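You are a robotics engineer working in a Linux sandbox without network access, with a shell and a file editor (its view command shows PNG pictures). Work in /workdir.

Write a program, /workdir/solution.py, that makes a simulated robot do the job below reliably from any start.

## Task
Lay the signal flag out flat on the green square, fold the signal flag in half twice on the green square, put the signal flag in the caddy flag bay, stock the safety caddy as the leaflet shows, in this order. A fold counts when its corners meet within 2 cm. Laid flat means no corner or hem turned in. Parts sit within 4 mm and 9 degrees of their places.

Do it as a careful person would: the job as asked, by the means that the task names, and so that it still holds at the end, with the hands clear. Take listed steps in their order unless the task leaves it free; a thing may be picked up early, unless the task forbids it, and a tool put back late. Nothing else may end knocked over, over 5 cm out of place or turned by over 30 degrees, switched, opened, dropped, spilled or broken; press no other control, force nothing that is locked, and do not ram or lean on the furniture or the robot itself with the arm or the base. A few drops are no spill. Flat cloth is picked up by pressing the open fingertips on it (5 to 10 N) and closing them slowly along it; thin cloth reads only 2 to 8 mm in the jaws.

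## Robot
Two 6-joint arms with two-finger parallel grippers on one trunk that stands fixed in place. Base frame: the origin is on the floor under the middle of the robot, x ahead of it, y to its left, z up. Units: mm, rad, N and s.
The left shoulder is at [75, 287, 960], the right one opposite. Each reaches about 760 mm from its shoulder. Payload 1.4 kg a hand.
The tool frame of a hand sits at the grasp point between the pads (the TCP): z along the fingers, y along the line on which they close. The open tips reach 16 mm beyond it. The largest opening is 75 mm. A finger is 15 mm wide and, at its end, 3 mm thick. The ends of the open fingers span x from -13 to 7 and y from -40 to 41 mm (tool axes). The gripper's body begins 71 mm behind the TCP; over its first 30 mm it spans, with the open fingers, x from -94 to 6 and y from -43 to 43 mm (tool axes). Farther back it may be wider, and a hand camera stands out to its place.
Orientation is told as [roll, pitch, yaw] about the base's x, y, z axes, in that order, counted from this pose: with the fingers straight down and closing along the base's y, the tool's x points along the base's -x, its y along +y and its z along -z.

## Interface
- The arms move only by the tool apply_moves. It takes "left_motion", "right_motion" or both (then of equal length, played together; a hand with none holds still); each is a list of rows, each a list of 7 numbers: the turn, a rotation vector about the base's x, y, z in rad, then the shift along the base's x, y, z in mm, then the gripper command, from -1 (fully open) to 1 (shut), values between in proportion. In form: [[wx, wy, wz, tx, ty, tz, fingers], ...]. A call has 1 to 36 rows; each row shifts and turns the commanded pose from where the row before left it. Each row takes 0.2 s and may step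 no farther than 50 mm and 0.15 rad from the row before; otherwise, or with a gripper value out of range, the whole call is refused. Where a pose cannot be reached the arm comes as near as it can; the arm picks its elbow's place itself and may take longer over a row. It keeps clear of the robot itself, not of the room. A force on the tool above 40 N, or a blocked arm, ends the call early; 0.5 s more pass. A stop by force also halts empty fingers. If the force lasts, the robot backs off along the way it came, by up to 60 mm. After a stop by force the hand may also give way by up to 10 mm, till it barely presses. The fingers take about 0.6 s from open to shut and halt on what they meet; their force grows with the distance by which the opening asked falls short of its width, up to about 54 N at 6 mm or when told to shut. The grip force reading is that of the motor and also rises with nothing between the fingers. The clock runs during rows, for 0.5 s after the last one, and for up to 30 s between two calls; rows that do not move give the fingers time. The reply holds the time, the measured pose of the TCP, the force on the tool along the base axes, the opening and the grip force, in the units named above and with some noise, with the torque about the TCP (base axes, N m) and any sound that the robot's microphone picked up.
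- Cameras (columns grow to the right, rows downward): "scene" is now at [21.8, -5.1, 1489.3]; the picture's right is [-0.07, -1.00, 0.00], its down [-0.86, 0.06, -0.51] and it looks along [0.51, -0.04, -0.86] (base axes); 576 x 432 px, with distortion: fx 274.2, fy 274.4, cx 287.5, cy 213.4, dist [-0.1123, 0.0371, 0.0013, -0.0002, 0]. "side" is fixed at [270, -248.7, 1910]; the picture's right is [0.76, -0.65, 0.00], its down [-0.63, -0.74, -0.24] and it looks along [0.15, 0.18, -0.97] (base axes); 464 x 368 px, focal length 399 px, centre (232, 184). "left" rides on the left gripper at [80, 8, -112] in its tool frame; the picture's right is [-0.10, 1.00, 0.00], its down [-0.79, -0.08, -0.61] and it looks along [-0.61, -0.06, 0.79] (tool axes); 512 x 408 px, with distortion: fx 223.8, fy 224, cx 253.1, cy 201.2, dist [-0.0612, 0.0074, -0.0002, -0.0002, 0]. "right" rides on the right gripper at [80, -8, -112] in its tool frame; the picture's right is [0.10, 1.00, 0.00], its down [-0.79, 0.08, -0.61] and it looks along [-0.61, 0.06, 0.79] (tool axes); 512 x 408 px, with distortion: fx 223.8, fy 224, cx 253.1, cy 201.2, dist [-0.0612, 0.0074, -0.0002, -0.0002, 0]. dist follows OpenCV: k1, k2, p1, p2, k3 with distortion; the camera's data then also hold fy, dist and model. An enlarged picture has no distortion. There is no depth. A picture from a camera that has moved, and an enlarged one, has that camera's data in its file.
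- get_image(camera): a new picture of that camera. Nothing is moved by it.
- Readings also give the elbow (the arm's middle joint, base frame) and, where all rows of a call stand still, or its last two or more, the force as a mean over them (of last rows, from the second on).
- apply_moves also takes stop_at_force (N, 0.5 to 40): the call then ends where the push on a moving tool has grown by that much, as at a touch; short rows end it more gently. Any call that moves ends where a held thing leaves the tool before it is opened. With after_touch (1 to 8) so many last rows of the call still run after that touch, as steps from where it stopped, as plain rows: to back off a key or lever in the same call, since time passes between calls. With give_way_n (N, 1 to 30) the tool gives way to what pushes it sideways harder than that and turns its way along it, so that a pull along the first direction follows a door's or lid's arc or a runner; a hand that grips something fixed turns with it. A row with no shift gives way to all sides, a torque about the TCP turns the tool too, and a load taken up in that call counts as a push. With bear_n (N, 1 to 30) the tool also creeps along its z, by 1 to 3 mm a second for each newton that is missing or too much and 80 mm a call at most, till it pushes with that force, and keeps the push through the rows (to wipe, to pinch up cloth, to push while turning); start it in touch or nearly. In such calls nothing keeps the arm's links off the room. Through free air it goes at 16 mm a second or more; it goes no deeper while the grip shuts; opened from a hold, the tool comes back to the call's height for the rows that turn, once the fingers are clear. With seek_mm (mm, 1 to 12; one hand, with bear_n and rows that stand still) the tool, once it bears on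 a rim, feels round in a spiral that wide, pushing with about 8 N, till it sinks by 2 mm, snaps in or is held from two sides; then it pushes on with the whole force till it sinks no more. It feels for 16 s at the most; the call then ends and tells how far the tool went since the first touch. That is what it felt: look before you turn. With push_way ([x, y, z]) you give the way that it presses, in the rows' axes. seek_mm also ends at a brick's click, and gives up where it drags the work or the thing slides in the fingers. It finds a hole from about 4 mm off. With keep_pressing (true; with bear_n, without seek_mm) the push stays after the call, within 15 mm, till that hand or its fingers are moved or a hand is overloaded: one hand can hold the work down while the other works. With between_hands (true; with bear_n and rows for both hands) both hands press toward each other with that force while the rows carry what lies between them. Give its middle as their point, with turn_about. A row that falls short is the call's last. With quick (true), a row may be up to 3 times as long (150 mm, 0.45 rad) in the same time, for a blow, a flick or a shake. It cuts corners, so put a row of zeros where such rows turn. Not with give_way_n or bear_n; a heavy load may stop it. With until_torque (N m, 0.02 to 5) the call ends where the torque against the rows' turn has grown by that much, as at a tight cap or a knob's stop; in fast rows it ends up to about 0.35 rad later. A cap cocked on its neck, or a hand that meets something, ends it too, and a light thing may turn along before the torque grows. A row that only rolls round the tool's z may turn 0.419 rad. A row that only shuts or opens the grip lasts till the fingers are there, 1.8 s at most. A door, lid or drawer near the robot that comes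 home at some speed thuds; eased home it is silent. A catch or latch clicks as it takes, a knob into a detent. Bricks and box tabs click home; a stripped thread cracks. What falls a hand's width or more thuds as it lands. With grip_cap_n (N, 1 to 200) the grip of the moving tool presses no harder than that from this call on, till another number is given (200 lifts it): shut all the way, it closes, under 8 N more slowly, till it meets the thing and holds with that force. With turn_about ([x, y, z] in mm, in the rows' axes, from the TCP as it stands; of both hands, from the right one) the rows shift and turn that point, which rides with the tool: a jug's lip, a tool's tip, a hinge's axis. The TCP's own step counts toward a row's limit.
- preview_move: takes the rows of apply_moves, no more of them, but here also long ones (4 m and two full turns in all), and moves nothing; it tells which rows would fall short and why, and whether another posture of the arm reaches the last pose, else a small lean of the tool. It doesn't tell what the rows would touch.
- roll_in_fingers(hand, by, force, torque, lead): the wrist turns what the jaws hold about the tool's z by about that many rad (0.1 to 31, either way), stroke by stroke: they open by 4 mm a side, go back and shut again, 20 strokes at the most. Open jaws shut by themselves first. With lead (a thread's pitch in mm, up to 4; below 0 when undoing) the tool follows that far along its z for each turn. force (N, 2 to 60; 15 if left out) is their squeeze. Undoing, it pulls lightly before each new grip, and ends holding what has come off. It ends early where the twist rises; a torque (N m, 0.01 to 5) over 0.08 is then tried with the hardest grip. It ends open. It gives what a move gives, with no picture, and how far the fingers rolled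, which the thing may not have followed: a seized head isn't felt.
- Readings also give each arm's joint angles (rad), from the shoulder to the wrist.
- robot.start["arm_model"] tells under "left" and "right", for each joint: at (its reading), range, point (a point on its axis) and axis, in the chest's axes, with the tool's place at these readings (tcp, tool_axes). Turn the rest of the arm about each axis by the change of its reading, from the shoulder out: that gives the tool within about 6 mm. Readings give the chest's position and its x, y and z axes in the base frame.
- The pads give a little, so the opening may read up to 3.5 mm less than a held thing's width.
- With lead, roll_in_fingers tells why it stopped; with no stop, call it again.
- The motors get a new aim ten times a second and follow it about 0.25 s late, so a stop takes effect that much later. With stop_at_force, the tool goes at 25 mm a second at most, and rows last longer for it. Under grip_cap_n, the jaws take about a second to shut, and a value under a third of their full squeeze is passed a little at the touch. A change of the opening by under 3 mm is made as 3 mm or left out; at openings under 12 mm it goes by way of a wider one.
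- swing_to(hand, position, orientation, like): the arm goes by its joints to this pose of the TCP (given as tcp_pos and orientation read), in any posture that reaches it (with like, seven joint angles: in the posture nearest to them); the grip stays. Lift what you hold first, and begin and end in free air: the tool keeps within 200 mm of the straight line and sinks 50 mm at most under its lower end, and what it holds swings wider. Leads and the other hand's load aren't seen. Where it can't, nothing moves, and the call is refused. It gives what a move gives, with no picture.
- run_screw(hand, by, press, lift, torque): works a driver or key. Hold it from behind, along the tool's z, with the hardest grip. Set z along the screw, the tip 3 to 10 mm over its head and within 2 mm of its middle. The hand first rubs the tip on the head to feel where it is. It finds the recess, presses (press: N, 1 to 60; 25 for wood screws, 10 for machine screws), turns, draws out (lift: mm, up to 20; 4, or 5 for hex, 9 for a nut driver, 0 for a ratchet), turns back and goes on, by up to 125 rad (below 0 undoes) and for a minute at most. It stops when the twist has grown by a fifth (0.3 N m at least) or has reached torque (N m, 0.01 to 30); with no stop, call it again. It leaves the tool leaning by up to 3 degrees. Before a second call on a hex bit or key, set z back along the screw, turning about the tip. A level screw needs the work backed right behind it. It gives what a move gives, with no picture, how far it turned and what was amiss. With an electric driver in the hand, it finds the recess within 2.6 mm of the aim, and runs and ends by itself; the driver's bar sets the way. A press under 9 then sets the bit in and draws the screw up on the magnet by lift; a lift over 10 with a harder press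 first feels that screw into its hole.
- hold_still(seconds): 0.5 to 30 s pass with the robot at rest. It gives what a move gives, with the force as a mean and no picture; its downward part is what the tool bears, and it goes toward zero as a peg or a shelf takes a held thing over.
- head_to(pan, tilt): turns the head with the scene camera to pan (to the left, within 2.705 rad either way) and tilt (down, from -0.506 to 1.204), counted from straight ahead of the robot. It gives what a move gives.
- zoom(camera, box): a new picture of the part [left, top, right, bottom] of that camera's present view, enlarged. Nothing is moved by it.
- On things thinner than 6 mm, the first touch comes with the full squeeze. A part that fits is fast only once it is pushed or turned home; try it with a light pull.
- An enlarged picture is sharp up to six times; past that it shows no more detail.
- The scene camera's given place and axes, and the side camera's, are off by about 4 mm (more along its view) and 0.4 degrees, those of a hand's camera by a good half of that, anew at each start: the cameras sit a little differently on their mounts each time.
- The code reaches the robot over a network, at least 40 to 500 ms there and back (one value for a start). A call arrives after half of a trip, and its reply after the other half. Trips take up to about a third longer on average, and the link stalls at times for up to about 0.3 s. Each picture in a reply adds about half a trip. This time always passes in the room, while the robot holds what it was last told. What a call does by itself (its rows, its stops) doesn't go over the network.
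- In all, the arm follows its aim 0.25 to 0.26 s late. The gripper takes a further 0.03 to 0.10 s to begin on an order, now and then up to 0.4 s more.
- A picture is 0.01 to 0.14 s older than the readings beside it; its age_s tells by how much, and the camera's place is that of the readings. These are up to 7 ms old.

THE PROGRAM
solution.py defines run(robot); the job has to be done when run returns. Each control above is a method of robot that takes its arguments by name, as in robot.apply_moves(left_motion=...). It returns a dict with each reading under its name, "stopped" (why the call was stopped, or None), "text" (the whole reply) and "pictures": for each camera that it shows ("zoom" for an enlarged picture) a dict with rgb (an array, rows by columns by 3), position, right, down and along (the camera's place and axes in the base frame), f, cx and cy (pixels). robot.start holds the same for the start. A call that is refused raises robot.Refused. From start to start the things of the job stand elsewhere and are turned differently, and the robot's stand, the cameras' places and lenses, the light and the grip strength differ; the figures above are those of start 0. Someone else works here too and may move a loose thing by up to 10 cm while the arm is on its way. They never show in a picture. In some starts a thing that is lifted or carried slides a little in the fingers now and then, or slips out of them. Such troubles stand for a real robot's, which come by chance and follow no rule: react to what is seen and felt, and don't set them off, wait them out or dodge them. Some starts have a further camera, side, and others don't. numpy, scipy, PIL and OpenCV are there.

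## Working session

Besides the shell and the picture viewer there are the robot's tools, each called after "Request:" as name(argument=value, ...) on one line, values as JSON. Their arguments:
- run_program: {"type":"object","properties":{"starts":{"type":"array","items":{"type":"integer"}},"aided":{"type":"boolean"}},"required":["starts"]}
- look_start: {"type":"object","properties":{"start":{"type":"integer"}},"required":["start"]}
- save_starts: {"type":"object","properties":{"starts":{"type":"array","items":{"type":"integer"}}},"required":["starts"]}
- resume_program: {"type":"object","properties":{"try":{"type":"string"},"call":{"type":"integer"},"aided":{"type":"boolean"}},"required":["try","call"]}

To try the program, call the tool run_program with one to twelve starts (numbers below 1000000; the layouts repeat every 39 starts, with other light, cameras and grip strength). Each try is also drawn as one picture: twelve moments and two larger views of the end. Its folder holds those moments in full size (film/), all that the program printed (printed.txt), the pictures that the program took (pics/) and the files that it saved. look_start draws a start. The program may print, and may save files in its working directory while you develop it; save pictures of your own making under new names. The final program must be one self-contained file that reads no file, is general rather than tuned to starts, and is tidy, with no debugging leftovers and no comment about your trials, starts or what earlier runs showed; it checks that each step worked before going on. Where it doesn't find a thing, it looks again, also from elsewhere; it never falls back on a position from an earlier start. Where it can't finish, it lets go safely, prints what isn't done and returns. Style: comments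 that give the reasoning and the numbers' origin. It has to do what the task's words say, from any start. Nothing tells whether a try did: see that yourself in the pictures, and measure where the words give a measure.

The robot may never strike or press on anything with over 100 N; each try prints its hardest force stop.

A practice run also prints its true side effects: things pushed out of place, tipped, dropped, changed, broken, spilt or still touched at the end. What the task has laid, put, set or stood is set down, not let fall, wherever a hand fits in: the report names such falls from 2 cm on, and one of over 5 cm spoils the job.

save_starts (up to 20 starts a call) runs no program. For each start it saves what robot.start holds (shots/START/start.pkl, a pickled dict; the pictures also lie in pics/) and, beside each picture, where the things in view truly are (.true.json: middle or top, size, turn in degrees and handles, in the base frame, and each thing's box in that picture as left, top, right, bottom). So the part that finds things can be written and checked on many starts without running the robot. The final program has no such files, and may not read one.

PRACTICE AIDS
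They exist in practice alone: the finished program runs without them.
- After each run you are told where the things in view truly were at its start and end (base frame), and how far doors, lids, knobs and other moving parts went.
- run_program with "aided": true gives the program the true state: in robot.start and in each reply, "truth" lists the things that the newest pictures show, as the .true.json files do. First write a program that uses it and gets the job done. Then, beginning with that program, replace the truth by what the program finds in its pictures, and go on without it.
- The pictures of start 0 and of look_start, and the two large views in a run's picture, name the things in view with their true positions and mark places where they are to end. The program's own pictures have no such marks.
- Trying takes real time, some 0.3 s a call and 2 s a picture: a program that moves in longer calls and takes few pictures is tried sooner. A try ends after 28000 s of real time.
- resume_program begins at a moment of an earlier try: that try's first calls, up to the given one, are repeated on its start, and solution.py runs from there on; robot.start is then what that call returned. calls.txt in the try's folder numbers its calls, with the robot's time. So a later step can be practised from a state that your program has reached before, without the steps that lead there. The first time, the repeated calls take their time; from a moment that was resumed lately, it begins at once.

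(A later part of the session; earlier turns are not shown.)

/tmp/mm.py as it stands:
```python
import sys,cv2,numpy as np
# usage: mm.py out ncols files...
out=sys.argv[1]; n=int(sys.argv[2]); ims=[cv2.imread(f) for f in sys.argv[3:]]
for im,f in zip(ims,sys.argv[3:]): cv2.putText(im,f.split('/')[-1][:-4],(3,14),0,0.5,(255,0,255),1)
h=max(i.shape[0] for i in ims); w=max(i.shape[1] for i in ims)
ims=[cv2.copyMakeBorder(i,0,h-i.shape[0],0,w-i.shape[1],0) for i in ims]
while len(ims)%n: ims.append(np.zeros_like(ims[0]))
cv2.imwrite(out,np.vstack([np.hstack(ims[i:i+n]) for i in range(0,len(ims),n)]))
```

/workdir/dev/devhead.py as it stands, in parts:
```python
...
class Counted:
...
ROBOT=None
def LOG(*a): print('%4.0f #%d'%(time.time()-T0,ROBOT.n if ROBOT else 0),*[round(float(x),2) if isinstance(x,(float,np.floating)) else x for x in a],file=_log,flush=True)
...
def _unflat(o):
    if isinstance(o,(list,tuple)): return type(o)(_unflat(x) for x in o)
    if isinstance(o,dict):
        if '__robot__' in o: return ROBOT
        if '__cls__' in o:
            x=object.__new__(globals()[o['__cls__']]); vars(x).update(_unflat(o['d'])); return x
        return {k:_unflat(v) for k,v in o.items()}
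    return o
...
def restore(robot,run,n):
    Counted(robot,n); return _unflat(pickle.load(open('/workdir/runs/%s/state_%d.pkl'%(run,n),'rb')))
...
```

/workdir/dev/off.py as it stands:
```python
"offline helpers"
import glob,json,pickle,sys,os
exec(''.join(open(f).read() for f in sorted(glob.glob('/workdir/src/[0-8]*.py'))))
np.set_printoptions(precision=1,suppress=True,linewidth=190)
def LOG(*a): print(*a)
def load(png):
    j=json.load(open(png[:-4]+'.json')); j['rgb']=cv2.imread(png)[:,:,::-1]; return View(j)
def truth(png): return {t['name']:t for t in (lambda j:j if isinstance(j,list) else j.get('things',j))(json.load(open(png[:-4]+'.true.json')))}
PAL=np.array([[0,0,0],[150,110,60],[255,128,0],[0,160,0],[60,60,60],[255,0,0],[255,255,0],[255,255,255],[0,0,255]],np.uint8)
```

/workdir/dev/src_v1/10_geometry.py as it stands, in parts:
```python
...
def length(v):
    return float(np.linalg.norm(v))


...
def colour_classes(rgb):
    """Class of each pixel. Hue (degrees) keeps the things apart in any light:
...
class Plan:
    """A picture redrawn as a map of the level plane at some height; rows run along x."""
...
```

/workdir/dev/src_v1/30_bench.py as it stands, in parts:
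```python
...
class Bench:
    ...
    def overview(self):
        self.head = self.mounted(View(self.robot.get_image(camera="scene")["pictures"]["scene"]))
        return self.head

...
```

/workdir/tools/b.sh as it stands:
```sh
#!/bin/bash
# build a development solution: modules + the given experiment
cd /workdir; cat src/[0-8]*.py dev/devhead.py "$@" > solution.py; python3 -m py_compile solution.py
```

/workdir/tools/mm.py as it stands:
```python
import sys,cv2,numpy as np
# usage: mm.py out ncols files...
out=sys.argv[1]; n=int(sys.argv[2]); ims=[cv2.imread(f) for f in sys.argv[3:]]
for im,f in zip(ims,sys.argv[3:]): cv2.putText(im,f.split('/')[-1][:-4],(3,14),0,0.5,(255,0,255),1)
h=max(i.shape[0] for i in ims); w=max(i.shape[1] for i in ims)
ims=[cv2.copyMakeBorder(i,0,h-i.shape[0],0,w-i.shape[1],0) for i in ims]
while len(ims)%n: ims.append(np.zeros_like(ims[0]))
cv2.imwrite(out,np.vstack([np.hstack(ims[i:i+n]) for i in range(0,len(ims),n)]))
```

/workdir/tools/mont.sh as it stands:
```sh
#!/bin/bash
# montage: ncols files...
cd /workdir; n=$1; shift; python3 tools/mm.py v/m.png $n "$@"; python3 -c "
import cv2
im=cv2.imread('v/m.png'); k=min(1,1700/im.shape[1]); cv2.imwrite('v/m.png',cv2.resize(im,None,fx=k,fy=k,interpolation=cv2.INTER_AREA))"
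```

View /workdir/v/m.png

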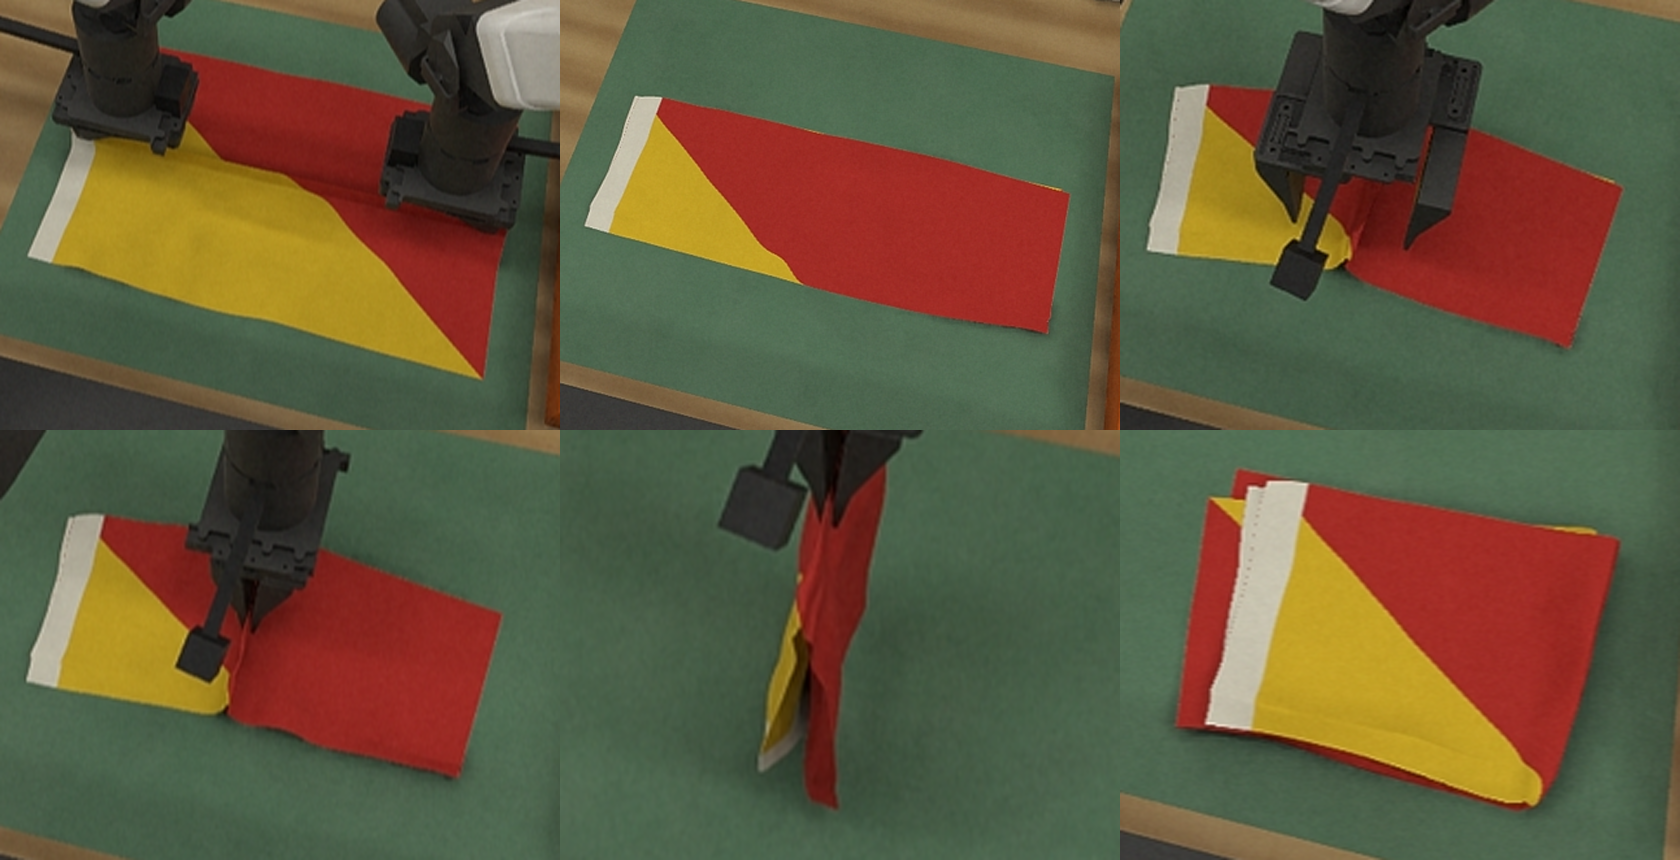

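```bash
cd /workdir; cat > dev/pv.py <<'E'
exec(open('/workdir/dev/off.py').read())
def pv(f):
    d,tr=pickle.load(open(f[:-4]+'.pkl','rb'))
    v=object.__new__(View); vars(v).update(d); v.rgb=np.ascontiguousarray(cv2.imread(f)[:,:,::-1]); v.classes=colour_classes(v.rgb); v.smooth=cv2.GaussianBlur(v.rgb.astype(np.float32),(0,0),.7)
    return v,tr
def marked(run,s,tag):
    n=[int(l.split()[1][1:]) for l in open('/workdir/runs/%s_start%d/log.txt'%(run,s)) if 'MARK '+tag in l][0]
    return glob.glob('/workdir/runs/%s_start%d/s%03d_*.png'%(run,s,n))[0]
def topdown(v,low,high,step=.5,h=2,boost=0):
    im=Plan(v,low,high,h,step).rgb[::-1,::-1]
    if boost: im=im+boost*(im-cv2.GaussianBlur(im,(0,0),8))
    return np.ascontiguousarray(np.clip(im,0,255).astype(np.uint8)[:,:,::-1])
E
cat > dev/t3.py <<'E'
exec(open('/workdir/dev/pv.py').read())
out=[]
for s in (2,4,10,0):
    v,tr=pv(marked(118,s,'one')); t=tr['signal flag']; print(s,t['middle'],t['own_corners'],{k:x for k,x in t.items() if k not in('own_corners','middle')})
    m=np.array(t['middle'][:2]); out.append(topdown(v,m-(100,210),m+(100,210),boost=2))
cv2.imwrite('v/m.png',np.vstack([np.hstack(out[:2]),np.hstack(out[2:])]))
E
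python3 dev/t3.py
```

```text
Traceback (most recent call last):
  File "/workdir/dev/t3.py", line 4, in <module>
    v,tr=pv(marked(118,s,'one')); t=tr['signal flag']; print(s,t['middle'],t['own_corners'],{k:x for k,x in t.items() if k not in('own_corners','middle')})
                                                               ~^^^^^^^^^^
KeyError: 'middle'
```

View /workdir/v/m.png

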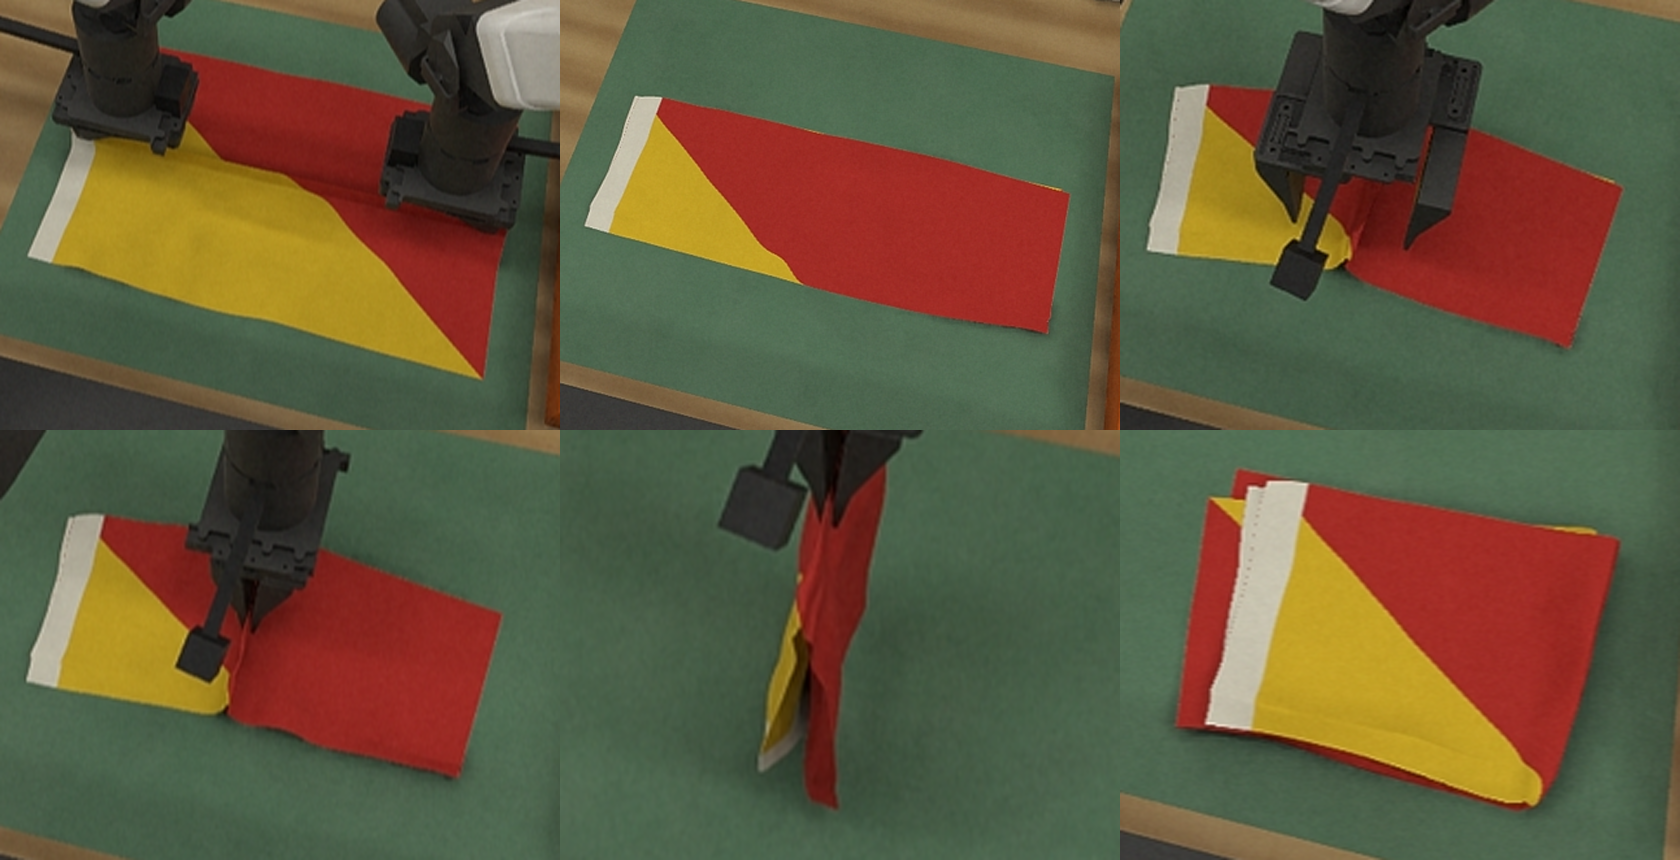

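```bash
cd /workdir; cat > dev/t3.py <<'E'
exec(open('/workdir/dev/pv.py').read())
out=[]
for s in (2,4,10,0):
    v,tr=pv(marked(118,s,'one')); t=tr['signal flag']; print(s,t)
    m=np.array(t['own_corners'])[:,:2].mean(0)-(70,0); out.append(topdown(v,m-(100,210),m+(100,210),boost=2))
print(tr.get('safety caddy'),tr.get('flashlight'))
cv2.imwrite('v/m.png',np.vstack([np.hstack(out[:2]),np.hstack(out[2:])]))
E
python3 dev/t3.py
```

```text
2 {'name': 'signal flag', 'centre': [374.0, 65.0, 741.0], 'corners': [[312.0, -120.0, 746.0], [438.0, -127.0, 740.0], [441.0, 252.0, 740.0], [312.0, 252.0, 740.0]], 'top_z': 746.0, 'own_corners': [[441.0, 252.0, 740.0], [441.0, -121.0, 740.0], [438.0, -127.0, 740.0], [441.0, 248.0, 741.0]], 'lies_open': 0.47}
4 {'name': 'signal flag', 'centre': [380.0, 218.0, 742.0], 'corners': [[312.0, 38.0, 753.0], [442.0, 26.0, 740.0], [454.0, 401.0, 740.0], [312.0, 403.0, 741.0]], 'top_z': 755.0, 'own_corners': [[454.0, 401.0, 740.0], [442.0, 26.0, 740.0], [447.0, 32.0, 741.0], [441.0, 409.0, 745.0]], 'lies_open': 0.47}
10 {'name': 'signal flag', 'centre': [384.0, 176.0, 743.0], 'corners': [[330.0, -8.0, 740.0], [457.0, -11.0, 741.0], [451.0, 360.0, 742.0], [314.0, 353.0, 746.0]], 'top_z': 755.0, 'own_corners': [[451.0, 360.0, 742.0], [446.0, -10.0, 740.0], [457.0, -11.0, 741.0], [444.0, 361.0, 742.0]], 'lies_open': 0.46}
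0 {'name': 'signal flag', 'centre': [442.0, 228.0, 742.0], 'corners': [[377.0, 42.0, 752.0], [512.0, 37.0, 740.0], [507.0, 418.0, 740.0], [382.0, 405.0, 750.0]], 'top_z': 756.0, 'own_corners': [[507.0, 418.0, 740.0], [500.0, 41.0, 740.0], [512.0, 37.0, 740.0], [515.0, 402.0, 741.0]], 'lies_open': 0.47}
{'name': 'safety caddy', 'centre': [500.0, -135.0, 760.0], 'size': [234.0, 320.0, 40.0], 'yaw': -90.0, 'tilt': 0, 'foot_top_z': [740.0, 780.0]} {'name': 'flashlight', 'centre': [572.0, -547.0, 797.0], 'size': [42.0, 42.0, 114.0], 'yaw': 57.0, 'tilt': 0, 'foot_top_z': [740.0, 854.0]}
```

View /workdir/v/m.png

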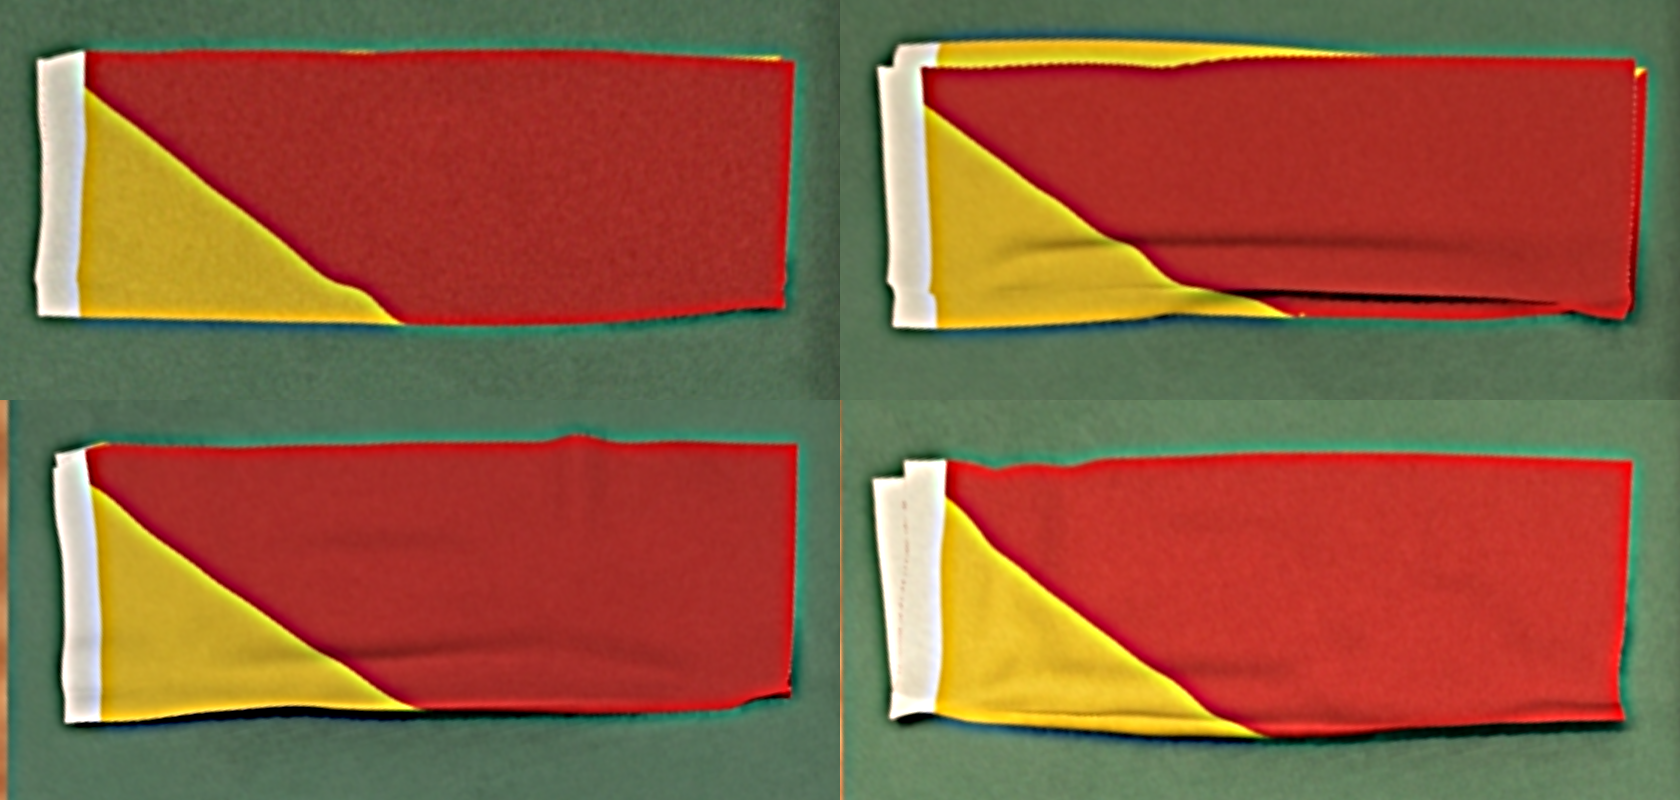

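```bash
cd /workdir; ls runs/118_start2/pics | grep png | tr '\n' ' '; echo; ls runs/118_start2/film; grep -E "^(14[6-9]|15[0-9]|160) " runs/118_start2/trace.txt | cut -c1-230; ls runs | tail -40 | tr '\n' ' '; ls dev/e09*.py dev/e10*.py | tr '\n' ' '
```

```text
000_left.png 000_right.png 000_scene.png 000_side.png 007_scene.png 008_zoom.png 009_zoom.png 013_left.png 016_left.png 020_left.png 023_left.png 027_left.png 031_left.png 034_left.png 038_left.png 042_left.png 047_right.png 050_right.png 054_right.png 058_right.png 061_right.png 065_right.png 069_right.png 074_scene.png 075_zoom.png 090_scene.png 091_zoom.png 104_scene.png 105_zoom.png 116_scene.png 117_zoom.png 127_zoom.png 130_zoom.png 136_zoom.png 141_scene.png 142_zoom.png 153_scene.png 154_zoom.png 165_scene.png 166_zoom.png 176_scene.png 177_zoom.png 188_zoom.png 197_scene.png 198_zoom.png 210_zoom.png 215_zoom.png 217_zoom.png 225_scene.png 226_zoom.png 236_zoom.png 243_scene.png 244_zoom.png 
00_0s.png
01_21s.png
02_60s.png
03_85s.png
04_119s.png
05_148s.png
06_200s.png
07_254s.png
08_346s.png
09_408s.png
10_500s.png
11_510s.png
146 353.6 left 26 {} [371.3, 231.3, 819.2] [0.038, -0.051, -1.512] [1.5, -0.4, -0.1] [-0.01, 0.04, -0.01] 55.5 0.0 None []
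147 360.7 right 30 {} [374.0, -113.3, 817.9] [0.031, 0.017, 1.548] [0.0, 0.1, 0.6] [-0.03, 0.03, -0.01] 56.1 0.0 None []
148 362.2 left 4 {} [374.8, 230.9, 780.5] [0.056, -0.056, -1.515] [0.4, 0.0, 1.8] [-0.03, 0.03, 0.07] 55.5 0.0 None []
148 362.2 right 4 {} [375.9, -112.7, 778.1] [0.023, 0.009, 1.552] [-0.6, 0.1, 0.6] [-0.04, 0.01, -0.02] 56.1 0.0 None []
149 363.7 left 4 {} [375.9, 231.5, 768.6] [0.054, -0.056, -1.515] [-0.1, -0.1, 1.1] [-0.01, 0.02, 0.03] 55.5 0.1 None []
149 363.7 right 4 {} [378.1, -107.4, 758.6] [0.026, 0.012, 1.558] [-2.4, -2.3, 1.4] [-0.04, 0.04, 0.0] 56.1 0.0 None []
150 365.1 left 4 {} [375.3, 232.9, 757.3] [0.051, -0.053, -1.513] [-0.6, -1.4, 8.1] [-0.05, -0.17, 0.01] 55.5 0.1 None []
150 365.1 right 4 {} [378.8, -109.1, 754.9] [0.022, 0.016, 1.555] [-0.5, 1.6, 18.5] [0.16, 0.12, -0.07] 56.1 0.1 None []
151 366.6 left 4 {'bear_n': 7, 'push_way': [0, 0, -1]} [375.3, 233.0, 757.3] [0.051, -0.05, -1.515] [-2.0, -1.7, 8.7] [-0.06, -0.2, 0.0] 55.5 0.0 None []
151 366.6 right 4 {'bear_n': 7, 'push_way': [0, 0, -1]} [379.4, -108.7, 756.3] [0.019, 0.014, 1.555] [1.2, 1.1, 7.3] [0.03, 0.01, -0.04] 56.1 0.1 None []
152 369.7 left 11 {'bear_n': 7, 'push_way': [0, 0, -1]} [376.9, 233.5, 757.2] [0.059, -0.043, -1.517] [-1.9, -0.8, 8.9] [-0.08, 0.04, 0.01] 17.7 0.7 None []
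152 369.7 right 11 {'bear_n': 7, 'push_way': [0, 0, -1]} [379.1, -109.0, 756.0] [0.021, 0.016, 1.555] [0.3, 0.5, 8.2] [0.07, 0.0, -0.02] 17.7 1.0 None []
153 375.3 left 1 {} [376.9, 233.6, 757.2] [0.059, -0.042, -1.519] [-1.0, -1.5, 9.2] [-0.08, 0.03, 0.02] 1.9 8.9 None []
153 375.3 right 1 {} [379.4, -109.0, 756.0] [0.019, 0.016, 1.557] [0.3, 1.0, 8.4] [0.07, 0.07, -0.03] 1.6 54.5 None []
154 377.2 left 6 {} [377.9, 232.8, 774.4] [0.058, -0.042, -1.52] [1.1, -1.7, -1.7] [-0.01, -0.01, -0.03] 1.9 8.9 None []
154 377.2 right 6 {} [379.0, -108.1, 771.8] [0.017, 0.01, 1.557] [0.5, 1.2, -1.8] [0.01, -0.03, 0.01] 1.6 54.4 None []
156 385.8 left 36 {} [429.1, 233.1, 872.7] [0.607, -0.08, -1.55] [1.6, -0.3, -0.1] [0.01, 0.04, -0.05] 1.9 8.6 None []
156 385.8 right 36 {} [433.9, -107.6, 855.7] [-0.513, 0.004, 1.565] [1.5, 1.8, -0.2] [0.02, 0.12, 0.05] 1.6 54.1 None []
157 390.7 left 21 {} [309.0, 228.3, 772.2] [0.595, -0.096, -1.548] [0.5, 0.0, 1.6] [0.04, 0.04, 0.0] 1.9 9.6 None []
157 390.7 right 21 {} [313.1, -106.2, 755.6] [-0.518, 0.002, 1.564] [0.1, 0.2, 1.9] [0.0, 0.05, 0.04] 1.6 54.3 None []
158 392.7 left 5 {} [309.4, 227.9, 772.3] [0.604, -0.098, -1.548] [0.4, 0.6, 0.8] [-0.01, 0.03, -0.04] 29.8 0.1 None []
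158 392.7 right 5 {} [321.7, -105.1, 761.2] [-0.569, 0.005, 1.553] [0.7, 1.1, 4.9] [0.04, 0.04, -0.06] 29.8 0.1 None []
159 394.8 left 7 {} [289.8, 226.3, 832.1] [0.609, -0.108, -1.55] [0.6, -0.1, -1.1] [-0.05, 0.0, -0.04] 29.8 0.0 None []
159 394.8 right 7 {} [296.3, -106.4, 815.5] [-0.534, 0.003, 1.56] [1.4, 1.4, -0.9] [0.01, -0.02, -0.05] 30.1 0.1 None []
160 401.0 left 27 {} [101.2, 651.7, 988.3] [-0.031, -0.349, 1.465] [-0.2, -2.1, -0.5] [0.0, 0.0, -0.01] 29.8 0.1 None []
112_start6 113_start0 114_start0 115_start2 116_start0 116_start1 116_start10 116_start11 116_start2 116_start3 116_start4 116_start5 116_start6 116_start7 116_start8 116_start9 117_start0 117_start1 117_start10 117_start11 117_start2 117_start3 117_start4 117_start5 117_start6 117_start7 117_start8 117_start9 118_start0 118_start1 118_start10 118_start11 118_start2 118_start3 118_start4 118_start5 118_start6 118_start7 118_start8 118_start9 dev/e10.py dev/e100.py dev/e101.py dev/e102.py dev/e103.py dev/e104.py dev/e105.py ls: cannot access 'dev/e09*.py': No such file or directory
```

```bash
cd /workdir; cat >> dev/devhead.py <<'E'
def auto_restore(robot,run,tag):
    "which of a batch's tries is this a resumption of?"
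    r=robot.hold_still(seconds=.5); best=None
    for d in glob.glob('/workdir/runs/%s_start*'%run):
        for l in open(d+'/log.txt'):
            if 'MARK '+tag in l:
                n=int(l.split()[1][1:]); Counted(robot,n+1); b=_unflat(pickle.load(open(d+'/state_%d.pkl'%n,'rb')))
                e=length(b.left.read[0]-r['left_tcp_pos'])+length(b.right.read[0]-r['right_tcp_pos'])
                if best is None or e<best[0]: best=e,d,n
    e,d,n=best; b=restore(robot,os.path.basename(d),n); ROBOT.n+=1; s=int(d.split('start')[-1]); LOG('restored',d,n,e,time.strftime('%H:%M:%S'))
    return b,s
E
cat > dev/e106.py <<'E'
def run(robot):
    b,s=auto_restore(robot,118,'ready'); b.overview(); LOG(time.strftime('%H:%M:%S'))
E
tools/b.sh dev/e106.py; grep "MARK ready" runs/118_start{2,4,6}/log.txt
```

```text
runs/118_start2/log.txt:  74 #57 MARK ready
runs/118_start4/log.txt:  72 #57 MARK ready
runs/118_start6/log.txt:  70 #57 MARK ready
```

Request:
resume_program(try="118_start2", call=57, aided=true)

```text
start 2: the program ran to its end; ended at 90 s after 2 calls; force stops 0; side effects: none; picture: runs/119_start2/film.png
truly, at the start (base frame, mm): signal flag middle [428.0, 57.0, 743.0], its own corners [[264.0, 194.0, 740.0], [284.0, -101.0, 740.0], [491.0, 122.0, 741.0], [566.0, 237.0, 740.0]], 74% lying open; green square top [385.0, 65.0, 740.0], turned -90.0 degrees; caddy flag bay top [337.0, -285.0, 744.0], turned -90.0 degrees; signal horn middle [250.0, -458.0, 804.0], turned -14.0 degrees; flashlight middle [541.0, -605.0, 797.0], turned -105.0 degrees; spare plug tube middle [340.0, -595.0, 790.0], turned -40.0 degrees; shear pin tube middle [330.0, -531.0, 775.0], turned -87.0 degrees; large bung middle [409.0, -502.0, 782.0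], turned 150.0 degrees; medium bung middle [264.0, -550.0, 776.0], turned -42.0 degrees; small bung middle [307.0, -648.0, 770.0], turned -138.0 degrees; patch tub middle [590.0, -459.0, 778.0], turned -33.0 degrees; safety caddy middle [400.0, -285.0, 760.0], turned -90.0 degrees
truly, at the end (base frame, mm): signal flag middle [428.0, 57.0, 743.0], its own corners [[264.0, 194.0, 740.0], [284.0, -101.0, 740.0], [491.0, 122.0, 741.0], [566.0, 237.0, 740.0]], 74% lying open; green square top [385.0, 65.0, 740.0], turned -90.0 degrees; caddy flag bay top [337.0, -285.0, 744.0], turned -90.0 degrees; signal horn middle [250.0, -458.0, 804.0], turned -14.0 degrees; flashlight middle [541.0, -605.0, 797.0], turned -105.0 degrees; spare plug tube middle [340.0, -595.0, 790.0], turned -40.0 degrees; shear pin tube middle [330.0, -531.0, 775.0], turned -87.0 degrees; large bung middle [409.0, -502.0, 782.0], turned 150.0 degrees; medium bung middle [264.0, -550.0, 776.0], turned -42.0 degrees; small bung middle [307.0, -648.0, 770.0], turned -138.0 degrees; patch tub middle [590.0, -459.0, 778.0], turned -33.0 degrees
```

Request:
resume_program(try="118_start4", call=57, aided=true)

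```text
start 4: the program ran to its end; ended at 89 s after 2 calls; force stops 0; side effects: none; picture: runs/120_start4/film.png
truly, at the start (base frame, mm): signal flag middle [405.0, 248.0, 743.0], its own corners [[246.0, 393.0, 740.0], [254.0, 97.0, 740.0], [471.0, 311.0, 741.0], [550.0, 422.0, 740.0]], 74% lying open; green square top [385.0, 215.0, 740.0], turned -90.0 degrees; caddy flag bay top [337.0, -135.0, 744.0], turned -90.0 degrees; signal horn middle [478.0, -419.0, 804.0], turned -173.0 degrees; flashlight middle [479.0, -318.0, 797.0], turned -49.0 degrees; spare plug tube middle [236.0, -500.0, 790.0], turned 112.0 degrees; shear pin tube middle [384.0, -419.0, 775.0], turned 0.0 degrees; large bung middle [574.0, -480.0, 782.0], turned -177.0 degrees; medium bung middle [289.0, -308.0, 776.0], turned 157.0 degrees; small bung middle [307.0, -451.0, 770.0], turned -119.0 degrees; patch tub middle [355.0, -307.0, 778.0], turned 51.0 degrees; safety caddy middle [400.0, -135.0, 760.0], turned -90.0 degrees
truly, at the end (base frame, mm): signal flag middle [405.0, 248.0, 743.0], its own corners [[246.0, 393.0, 740.0], [254.0, 97.0, 740.0], [471.0, 311.0, 741.0], [550.0, 422.0, 740.0]], 74% lying open; green square top [385.0, 215.0, 740.0], turned -90.0 degrees; caddy flag bay top [337.0, -135.0, 744.0], turned -90.0 degrees; signal horn middle [478.0, -419.0, 804.0], turned -173.0 degrees; flashlight middle [479.0, -318.0, 797.0], turned -49.0 degrees; spare plug tube middle [236.0, -500.0, 790.0], turned 112.0 degrees; shear pin tube middle [384.0, -419.0, 775.0], turned 0.0 degrees; large bung middle [574.0, -480.0, 782.0], turned -177.0 degrees; medium bung middle [289.0, -308.0, 776.0], turned 157.0 degrees; small bung middle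 [307.0, -451.0, 770.0], turned -119.0 degrees; patch tub middle [355.0, -307.0, 778.0], turned 51.0 degrees
```

Request:
resume_program(try="118_start6", call=57, aided=true)

```text
start 6: the program ran to its end; ended at 86 s after 2 calls; force stops 0; side effects: none; picture: runs/121_start6/film.png
truly, at the start (base frame, mm): signal flag middle [449.0, 106.0, 743.0], its own corners [[302.0, 263.0, 740.0], [287.0, -33.0, 740.0], [520.0, 163.0, 741.0], [607.0, 268.0, 740.0]], 74% lying open; green square top [435.0, 115.0, 740.0], turned -90.0 degrees; caddy flag bay top [387.0, -235.0, 744.0], turned -90.0 degrees; signal horn middle [546.0, -601.0, 804.0], turned 3.0 degrees; flashlight middle [245.0, -379.0, 797.0], turned -29.0 degrees; spare plug tube middle [536.0, -460.0, 790.0], turned -33.0 degrees; shear pin tube middle [303.0, -458.0, 775.0], turned -100.0 degrees; large bung middle [566.0, -530.0, 782.0], turned 43.0 degrees; medium bung middle [330.0, -405.0, 776.0], turned -78.0 degrees; small bung middle [456.0, -439.0, 770.0], turned 122.0 degrees; patch tub middle [369.0, -501.0, 778.0], turned 18.0 degrees; safety caddy middle [450.0, -235.0, 760.0], turned -90.0 degrees
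truly, at the end (base frame, mm): signal flag middle [449.0, 106.0, 743.0], its own corners [[302.0, 263.0, 740.0], [287.0, -33.0, 740.0], [520.0, 163.0, 741.0], [607.0, 268.0, 740.0]], 74% lying open; green square top [435.0, 115.0, 740.0], turned -90.0 degrees; caddy flag bay top [387.0, -235.0, 744.0], turned -90.0 degrees; signal horn middle [546.0, -601.0, 804.0], turned 3.0 degrees; flashlight middle [245.0, -379.0, 797.0], turned -29.0 degrees; spare plug tube middle [536.0, -460.0, 790.0], turned -33.0 degrees; shear pin tube middle [303.0, -458.0, 775.0], turned -100.0 degrees; large bung middle [566.0, -530.0, 782.0], turned 43.0 degrees; medium bung middle [330.0, -405.0, 776.0], turned -78.0 degrees; small bung middle [456.0, -439.0, 770.0], turned 122.0 degrees; patch tub middle [369.0, -501.0, 778.0], turned 18.0 degrees
```

```bash
cd /workdir; cat runs/119*/log.txt runs/12[01]*/log.txt
```

```text
  50 #58 restored /workdir/runs/118_start2 57 1.8 14:40:35
  51 #59 14:40:36
  42 #58 restored /workdir/runs/118_start4 57 1.51 14:41:45
  43 #59 14:41:46
  43 #58 restored /workdir/runs/118_start6 57 0.92 14:42:58
  44 #59 14:42:59
```

```bash
cd /workdir; grep -l snap_hand dev/e*.py | sort -V | tr '\n' ' '; echo; for d in runs/0[7-9]* runs/10* runs/11[0-4]*; do n=$(ls $d | grep -c '^s[0-9].*png'); [ $n -gt 0 ] && echo "$d: $(ls $d | grep '^s[0-9].*png' | sed 's/.png//; s/^s//' | tr '\n' ' ' | cut -c1-150)"; done | head -50; grep -h " 1 {} " runs/118_start*/trace.txt | awk '$(NF-3)>0.5 && $(NF-3)<4 {print $3,$(NF-3),$(NF-2)}' | tr '\n' ';'
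```

```text
dev/e16.py dev/e29.py dev/e32.py dev/e33.py dev/e36.py dev/e40.py dev/e43.py dev/e50.py dev/e51.py dev/e52.py dev/e55.py dev/e64.py dev/e65.py dev/e66.py dev/e67.py dev/e69.py dev/e72.py dev/e90.py 
runs/070_start0: 066_start 074_p0 076_p1 078_p2 080_p3 082_p4 084_p5 086_p6 088_p7 090_p8 094_end 
runs/071_start0: 079_start 081_p0 083_p1 085_p2 087_p3 089_p4 091_p5 095_end 
runs/072_start0: 081_lifted 088_p0 090_p1 092_p2 094_p3 096_p4 098_p5 102_end 
runs/073_start0: 066_start 076_edge 085_q00 087_q10 089_q20 091_q30 093_q40 095_q50 097_q60 099_q70 101_p0 103_p1 105_p2 107_p3 109_p4 113_end 
runs/074_start0: 193_start 200_m0 218_turned 227_edge 234_q00 236_p0 238_p1 240_p2 242_p3 246_end 
runs/075_start0: 247_start 260_placed 
runs/076_start0: 261_start 268_l 269_r 272_l 273_r 275_up 277_c0 279_c1 281_c2 282_l 283_r 288_end 
runs/077_start0: 261_start 270_l 271_r 273_up 275_c0 277_c1 279_c2 281_c3 283_c4 284_l 285_r 290_end 
runs/078_start0: 261_start 269_l 270_r 272_l 273_r 275_l 276_r 278_up 280_c0 282_c1 284_c2 286_c3 288_c4 289_l 290_r 295_end 
runs/079_start0: 296_start 303_l 305_l 307_l 309_up 311_c0 313_c1 315_c2 317_c3 319_c4 320_l 324_end 
runs/080_start0: 296_start 303_l 305_l 307_l 309_l 311_u 313_u 315_u 317_up 
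runs/081_start0: 320_r 323_peeled 324_l 325_l 
runs/082_start0: 296_start 302_d 304_c 306_s 308_u 312_back 318_d 320_c 322_s 324_u 
runs/083_start0: 289_start 294_c0 296_c1 298_c2 300_c3 302_c4 304_c5 308_end 
runs/084_start0: 289_start 294_c0 296_c1 298_c2 300_c3 302_c4 304_c5 305_l 309_end 310_end 
runs/085_start0: 261_start 269_l 270_r 272_l 273_r 276_up 278_c0 280_c1 282_c2 286_one 288_t0 290_t1 292_t2 294_t3 296_t4 298_t5 302_end 303_end 
runs/086_start0: 277_start 279_c0 281_c1 283_c2 285_c3 289_one 291_t0 293_t1 295_t2 297_t3 299_t4 301_t5 305_end 
runs/087_start0: 291_t0 293_t1 295_t2 297_t3 299_t4 301_t5 305_end 
runs/088_start0: 291_t0 293_t1 295_t2 297_t3 299_t4 301_t5 305_end 
runs/089_start0: 291_t0 293_t1 295_t2 297_t3 299_t4 301_t5 303_t6 307_end 
runs/090_start0: 291_t0 293_t1 295_t2 297_t3 299_t4 303_end 
runs/091_start0: 292_t0 294_t1 296_t2 298_t3 300_t4 304_end 
runs/092_start0: 293_t0 295_t1 297_t2 299_t3 301_t4 303_t5 305_t6 309_end 
runs/093_start0: 293_t0 295_t1 297_t2 299_t3 301_t4 303_t5 305_t6 309_end 
runs/094_start0: 293_t0 295_t1 297_t2 299_t3 301_t4 303_t5 305_t6 309_end 
runs/095_start0: 294_t0 296_t1 298_t2 300_t3 302_t4 304_t5 306_t6 310_end 
runs/096_start0: 293_t0 295_t1 297_t2 299_t3 301_t4 303_t5 305_t6 309_end 
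runs/097_start0: 293_t0 295_t1 297_t2 299_t3 301_t4 303_t5 305_t6 309_end 
runs/098_start0: 294_t0 296_t1 298_t2 300_t3 302_t4 304_t5 306_t6 310_end 
runs/099_start0: 311_start 318_d 320_c 322_c 324_c 326_s 329_c0 331_c1 333_c2 335_c3 337_c4 341_end 
runs/100_start0: 293_flip 295_open 297_slid 300_shut 302_t0 304_t1 306_t2 311_end 
runs/101_start0: 294_open 298_slid 299_slid 301_shut 303_t0 305_t1 307_t2 309_t3 311_t4 316_end 
runs/102_start0: 294_start 296_on 297_on 301_near 302_near 304_in 305_in 308_shut 313_free 315_c0 317_c1 319_c2 321_c3 326_end 
runs/103_start0: 261_start 277_one 284_d 286_c 288_c 291_u 293_lifted 
runs/104_start0: 295_t0 297_t1 299_t2 301_t3 303_t4 307_end 
runs/105_start0: 278_start 287_d 289_c 292_u 294_t0 295_f 297_t1 299_t2 300_f 302_t3 304_t4 306_t5 308_t6 312_end 
runs/106_start0: 301_t0 303_t1 305_t2 307_t3 309_t4 311_t5 315_end 
runs/107_start0: 297_o 298_open 301_d 303_c 306_t0 307_side 309_t1 311_t2 313_t3 315_t4 317_t5 321_end 
runs/108_start0: 278_start 286_d 288_c 292_tent 294_open 297_d 301_t0 302_side 304_t1 306_t2 308_t3 312_end 
runs/110_start0: 277_one 288_open 294_t0 296_t1 299_t2 303_end 
runs/111_start0: 314_one 324_two 
runs/113_start0: 315_r0 326_r1 337_r2 348_r3 
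runs/114_start0: 314_start 321_d 323_c 325_c 327_c 329_s 332_s0 334_s1 336_s2 340_bay 
left 1.3 35.8;right 1.8 19.0;left 2.2 22.4;left 1.9 53.7;right 1.9 54.7;left 2.0 26.4;right 1.7 27.0;left 2.4 8.2;left 2.0 17.8;right 2.0 16.9;left 2.0 18.3;right 1.4 42.5;left 2.1 51.3;left 2.2 7.5;right 2.0 50.9;left 1.9 8.9;right 1.6 54.5;left 1.9 38.9;left 2.5 13.2;right 1.9 28.3;left 1.6 54.8;right 1.6 55.9;left 2.0 54.8;left 2.3 22.6;right 1.9 47.6;left 1.8 25.0;right 1.6 45.4;left 2.5 20.4;left 2.2 59.9;right 1.6 51.5;left 1.9 23.0;right 1.9 16.5;left 2.3 18.3;left 1.9 53.4;right 1.9 14.1;left 1.5 54.0;right 1.5 32.4;left 2.3 20.2;left 1.9 53.5;right 1.5 53.7;left 1.7 57.1;right 1.9 29.9;left 2.4 12.8;left 2.4 8.4;right 1.9 56.9;left 2.0 22.4;right 2.0 13.3;left 2.3 30.5;left 2.0 56.0;right 2.0 55.9;
```

```bash
cd /workdir; tools/mont.sh 4 runs/078_start0/s{269_l,272_l,275_l,289_l,270_r,273_r,276_r,290_r}.png
```

```text
(no output)
```

View /workdir/v/m.png

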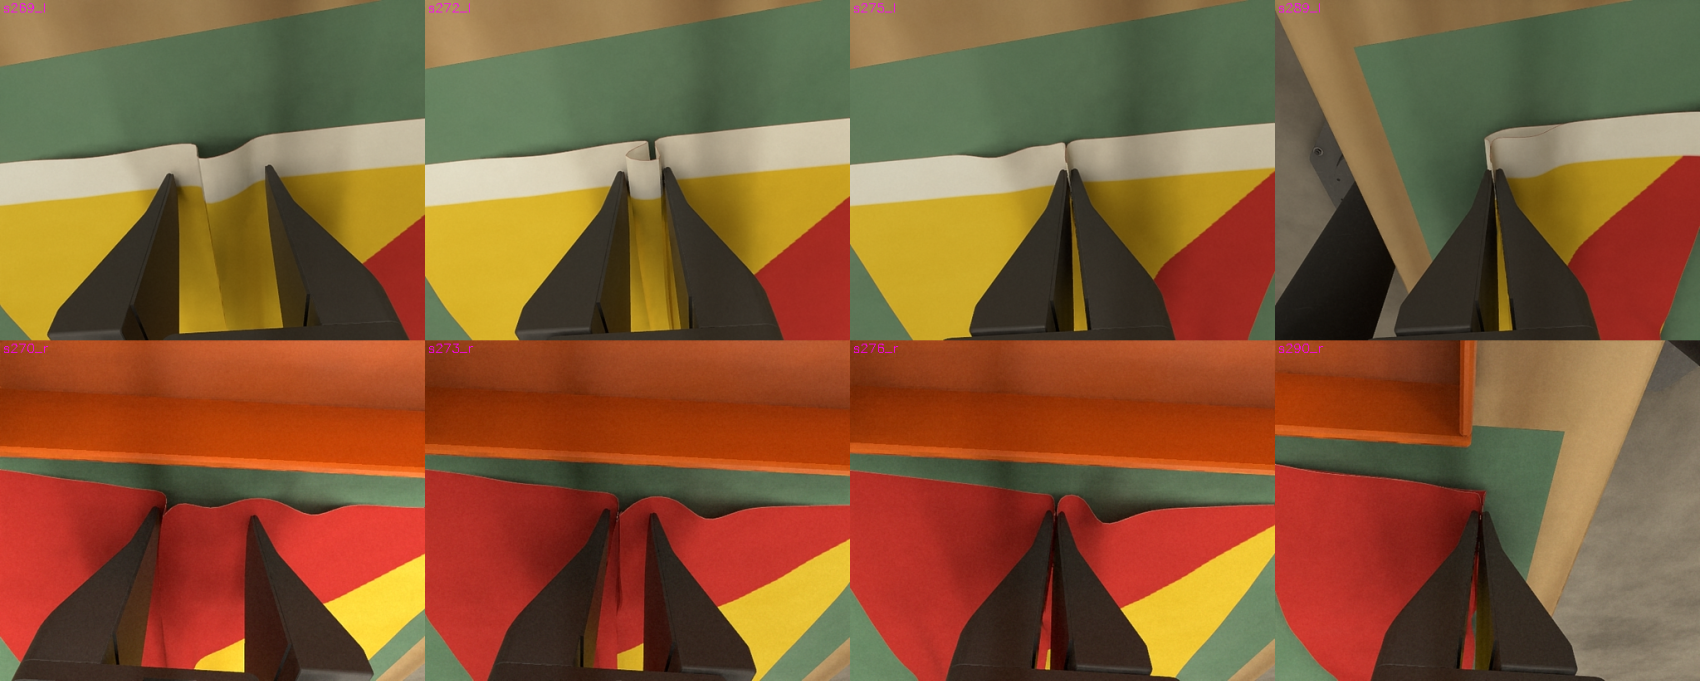

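```bash
cd /workdir; cat > dev/tab.py <<'E'
import sys,re,glob,numpy as np
run=sys.argv[1]; tags=sys.argv[2].split(',')
for s in sorted(int(d.split('start')[1]) for d in glob.glob('runs/%s_start*'%run)):
    row=[]; last=None
    for l in open('runs/%s_start%d/log.txt'%(run,s)):
        m=re.findall(r'(-?\d+),(-?\d+),(-?\d+)',l)
        if len(m)==4: last=np.array(m,int)
        w=l.split()
        t=w[3] if w[2]=='MARK' and len(w)>3 else w[2] if len(m)==4 else None
        if t in tags and last is not None:
            A,B,C,D=last; f=lambda v:'%d,%d'%tuple(v[:2]) if t!='hang' else '%d,z%d'%(v[0],v[2])
            if t in('flat','dropped','placed','smooth'): row.append('%s AD%d AB%d DC%d BC%d'%(t,*[np.linalg.norm(v) for v in(A-D,A-B,D-C,B-C)]))
            else: row.append('%s %s/%s'%(t,f(A-D),f(B-C))+(' AB %s DC %s'%(f(A-B),f(D-C)) if np.linalg.norm(A-B)<100 else '')+(' [%d]'%max(np.linalg.norm(last[:,None]-last,axis=2).ravel()) if np.linalg.norm(A-B)<100 and t!='hang' else ''))
        if 'FAILED' in l or 'STOPPED' in l: row.append(' '.join(w[2:]))
    print(s,' | '.join(row))
E
python3 dev/tab.py 118 flat,one,ridge,regrip,hang,two,stowed
```

```text
0 flat AD299 AB366 DC363 BC305 | one -8,16/-12,4 | ridge -10,15/-10,6 | regrip -10,22/-11,5 | hang -19,z-31/-16,z-3 AB 3,z-1 DC 6,z27 | two -15,26/-19,1 AB 3,10 DC -1,-15 [30] | stowed -14,25/-14,-3 AB 6,6 DC 6,-22 [28]
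1 flat AD275 AB359 DC346 BC305 | one 22,4/-8,-11 | ridge 23,7/-12,-10 | regrip 24,7/-17,-16 | hang 21,z-9/-27,z-26 AB 18,z9 DC -30,z-8 | two 23,5/-46,15 AB 33,7 DC -36,17 [48] | stowed 21,9/-38,12 AB 34,4 DC -25,7 [39]
2 flat AD293 AB376 DC375 BC305 | one 0,4/3,6 | ridge 0,5/3,5 | regrip -1,5/0,5 | hang -7,z-12/-3,z2 AB 6,z18 DC 10,z32 | two -3,9/-18,10 AB 10,-18 DC -5,-17 [30] | stowed -14,29/-23,8 AB 8,-8 DC -1,-29 [47]
3 flat AD286 AB365 DC355 BC305 | one 9,3/-7,-6 | ridge 11,4/-6,-1 | regrip 9,9/-18,-15 | hang 0,z-13/-18,z-14 AB 8,z8 DC -10,z7 | two 4,9/-31,17 AB 9,-5 DC -26,3 [35] | stowed 7,9/-22,10 AB 15,-8 DC -14,-7 [24]
4 flat AD287 AB376 DC379 BC305 | one 13,-8/-5,-6 | ridge 13,-5/-4,-2 | regrip 11,-4/-10,-9 | hang 7,z4/-14,z-11 AB 19,z16 DC -2,z1 | two 12,-5/-25,11 AB 23,-5 DC -14,11 [28] | stowed 9,-2/-24,15 AB 22,-7 DC -11,10 [29]
5 flat AD291 AB331 DC350 BC299 | one 5,-14/-5,-4 | ridge 8,-14/-7,-3 | regrip 4,-11/-7,-4 | hang -1,z5/-15,z-12 AB 17,z39 DC 3,z22 | two 3,-10/-22,17 AB 21,-39 DC -4,-12 [44] | stowed 3,-9/-20,18 AB 20,-40 DC -3,-13 [44]
6 flat AD289 AB372 DC358 BC304 | one 0,21/4,11 | ridge -1,19/3,11 | regrip -1,20/2,10 | hang -1,z-23/-23,z-8 AB 31,z17 DC 9,z32 | two 3,18/-29,9 AB 39,-11 DC 7,-20 [46] | stowed 1,24/-30,13 AB 35,-13 DC 4,-24 [51]
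7 flat AD276 AB341 DC345 BC295 | one 7,-1/4,-1 | ridge 10,-2/3,-1 | regrip 9,-1/1,-2 | hang 6,z0/-3,z-10 AB 7,z18 DC -2,z8 | STOPPED out of reach | two 8,-1/-12,11 AB 13,-13 DC -7,-1 [20] | stowed 9,-3/-9,12 AB 17,-20 DC -1,-5 [26]
8 flat AD289 AB373 DC367 BC305 | one -22,12/-3,2 | ridge -23,8/-2,3 | regrip -20,14/-4,3 | hang -23,z-20/-11,z0 AB -8,z13 DC 4,z33 | two -22,14/-9,1 AB -6,-11 DC 7,-24 [30] | stowed -28,20/-3,-4 AB -12,-12 DC 13,-36 [38]
9 FAILED the flag was not found
10 flat AD290 AB371 DC369 BC305 | one 7,-1/-11,1 | ridge 10,-1/-12,2 | regrip 10,-2/-15,0 | hang -15,z-14/-13,z-2 AB -33,z-16 DC -31,z-4 | two -3,8/-19,4 AB -27,25 DC -43,21 [54] | stowed -6,12/-14,0 AB -21,28 DC -29,16 [45]
11 FAILED the flag was not found
```

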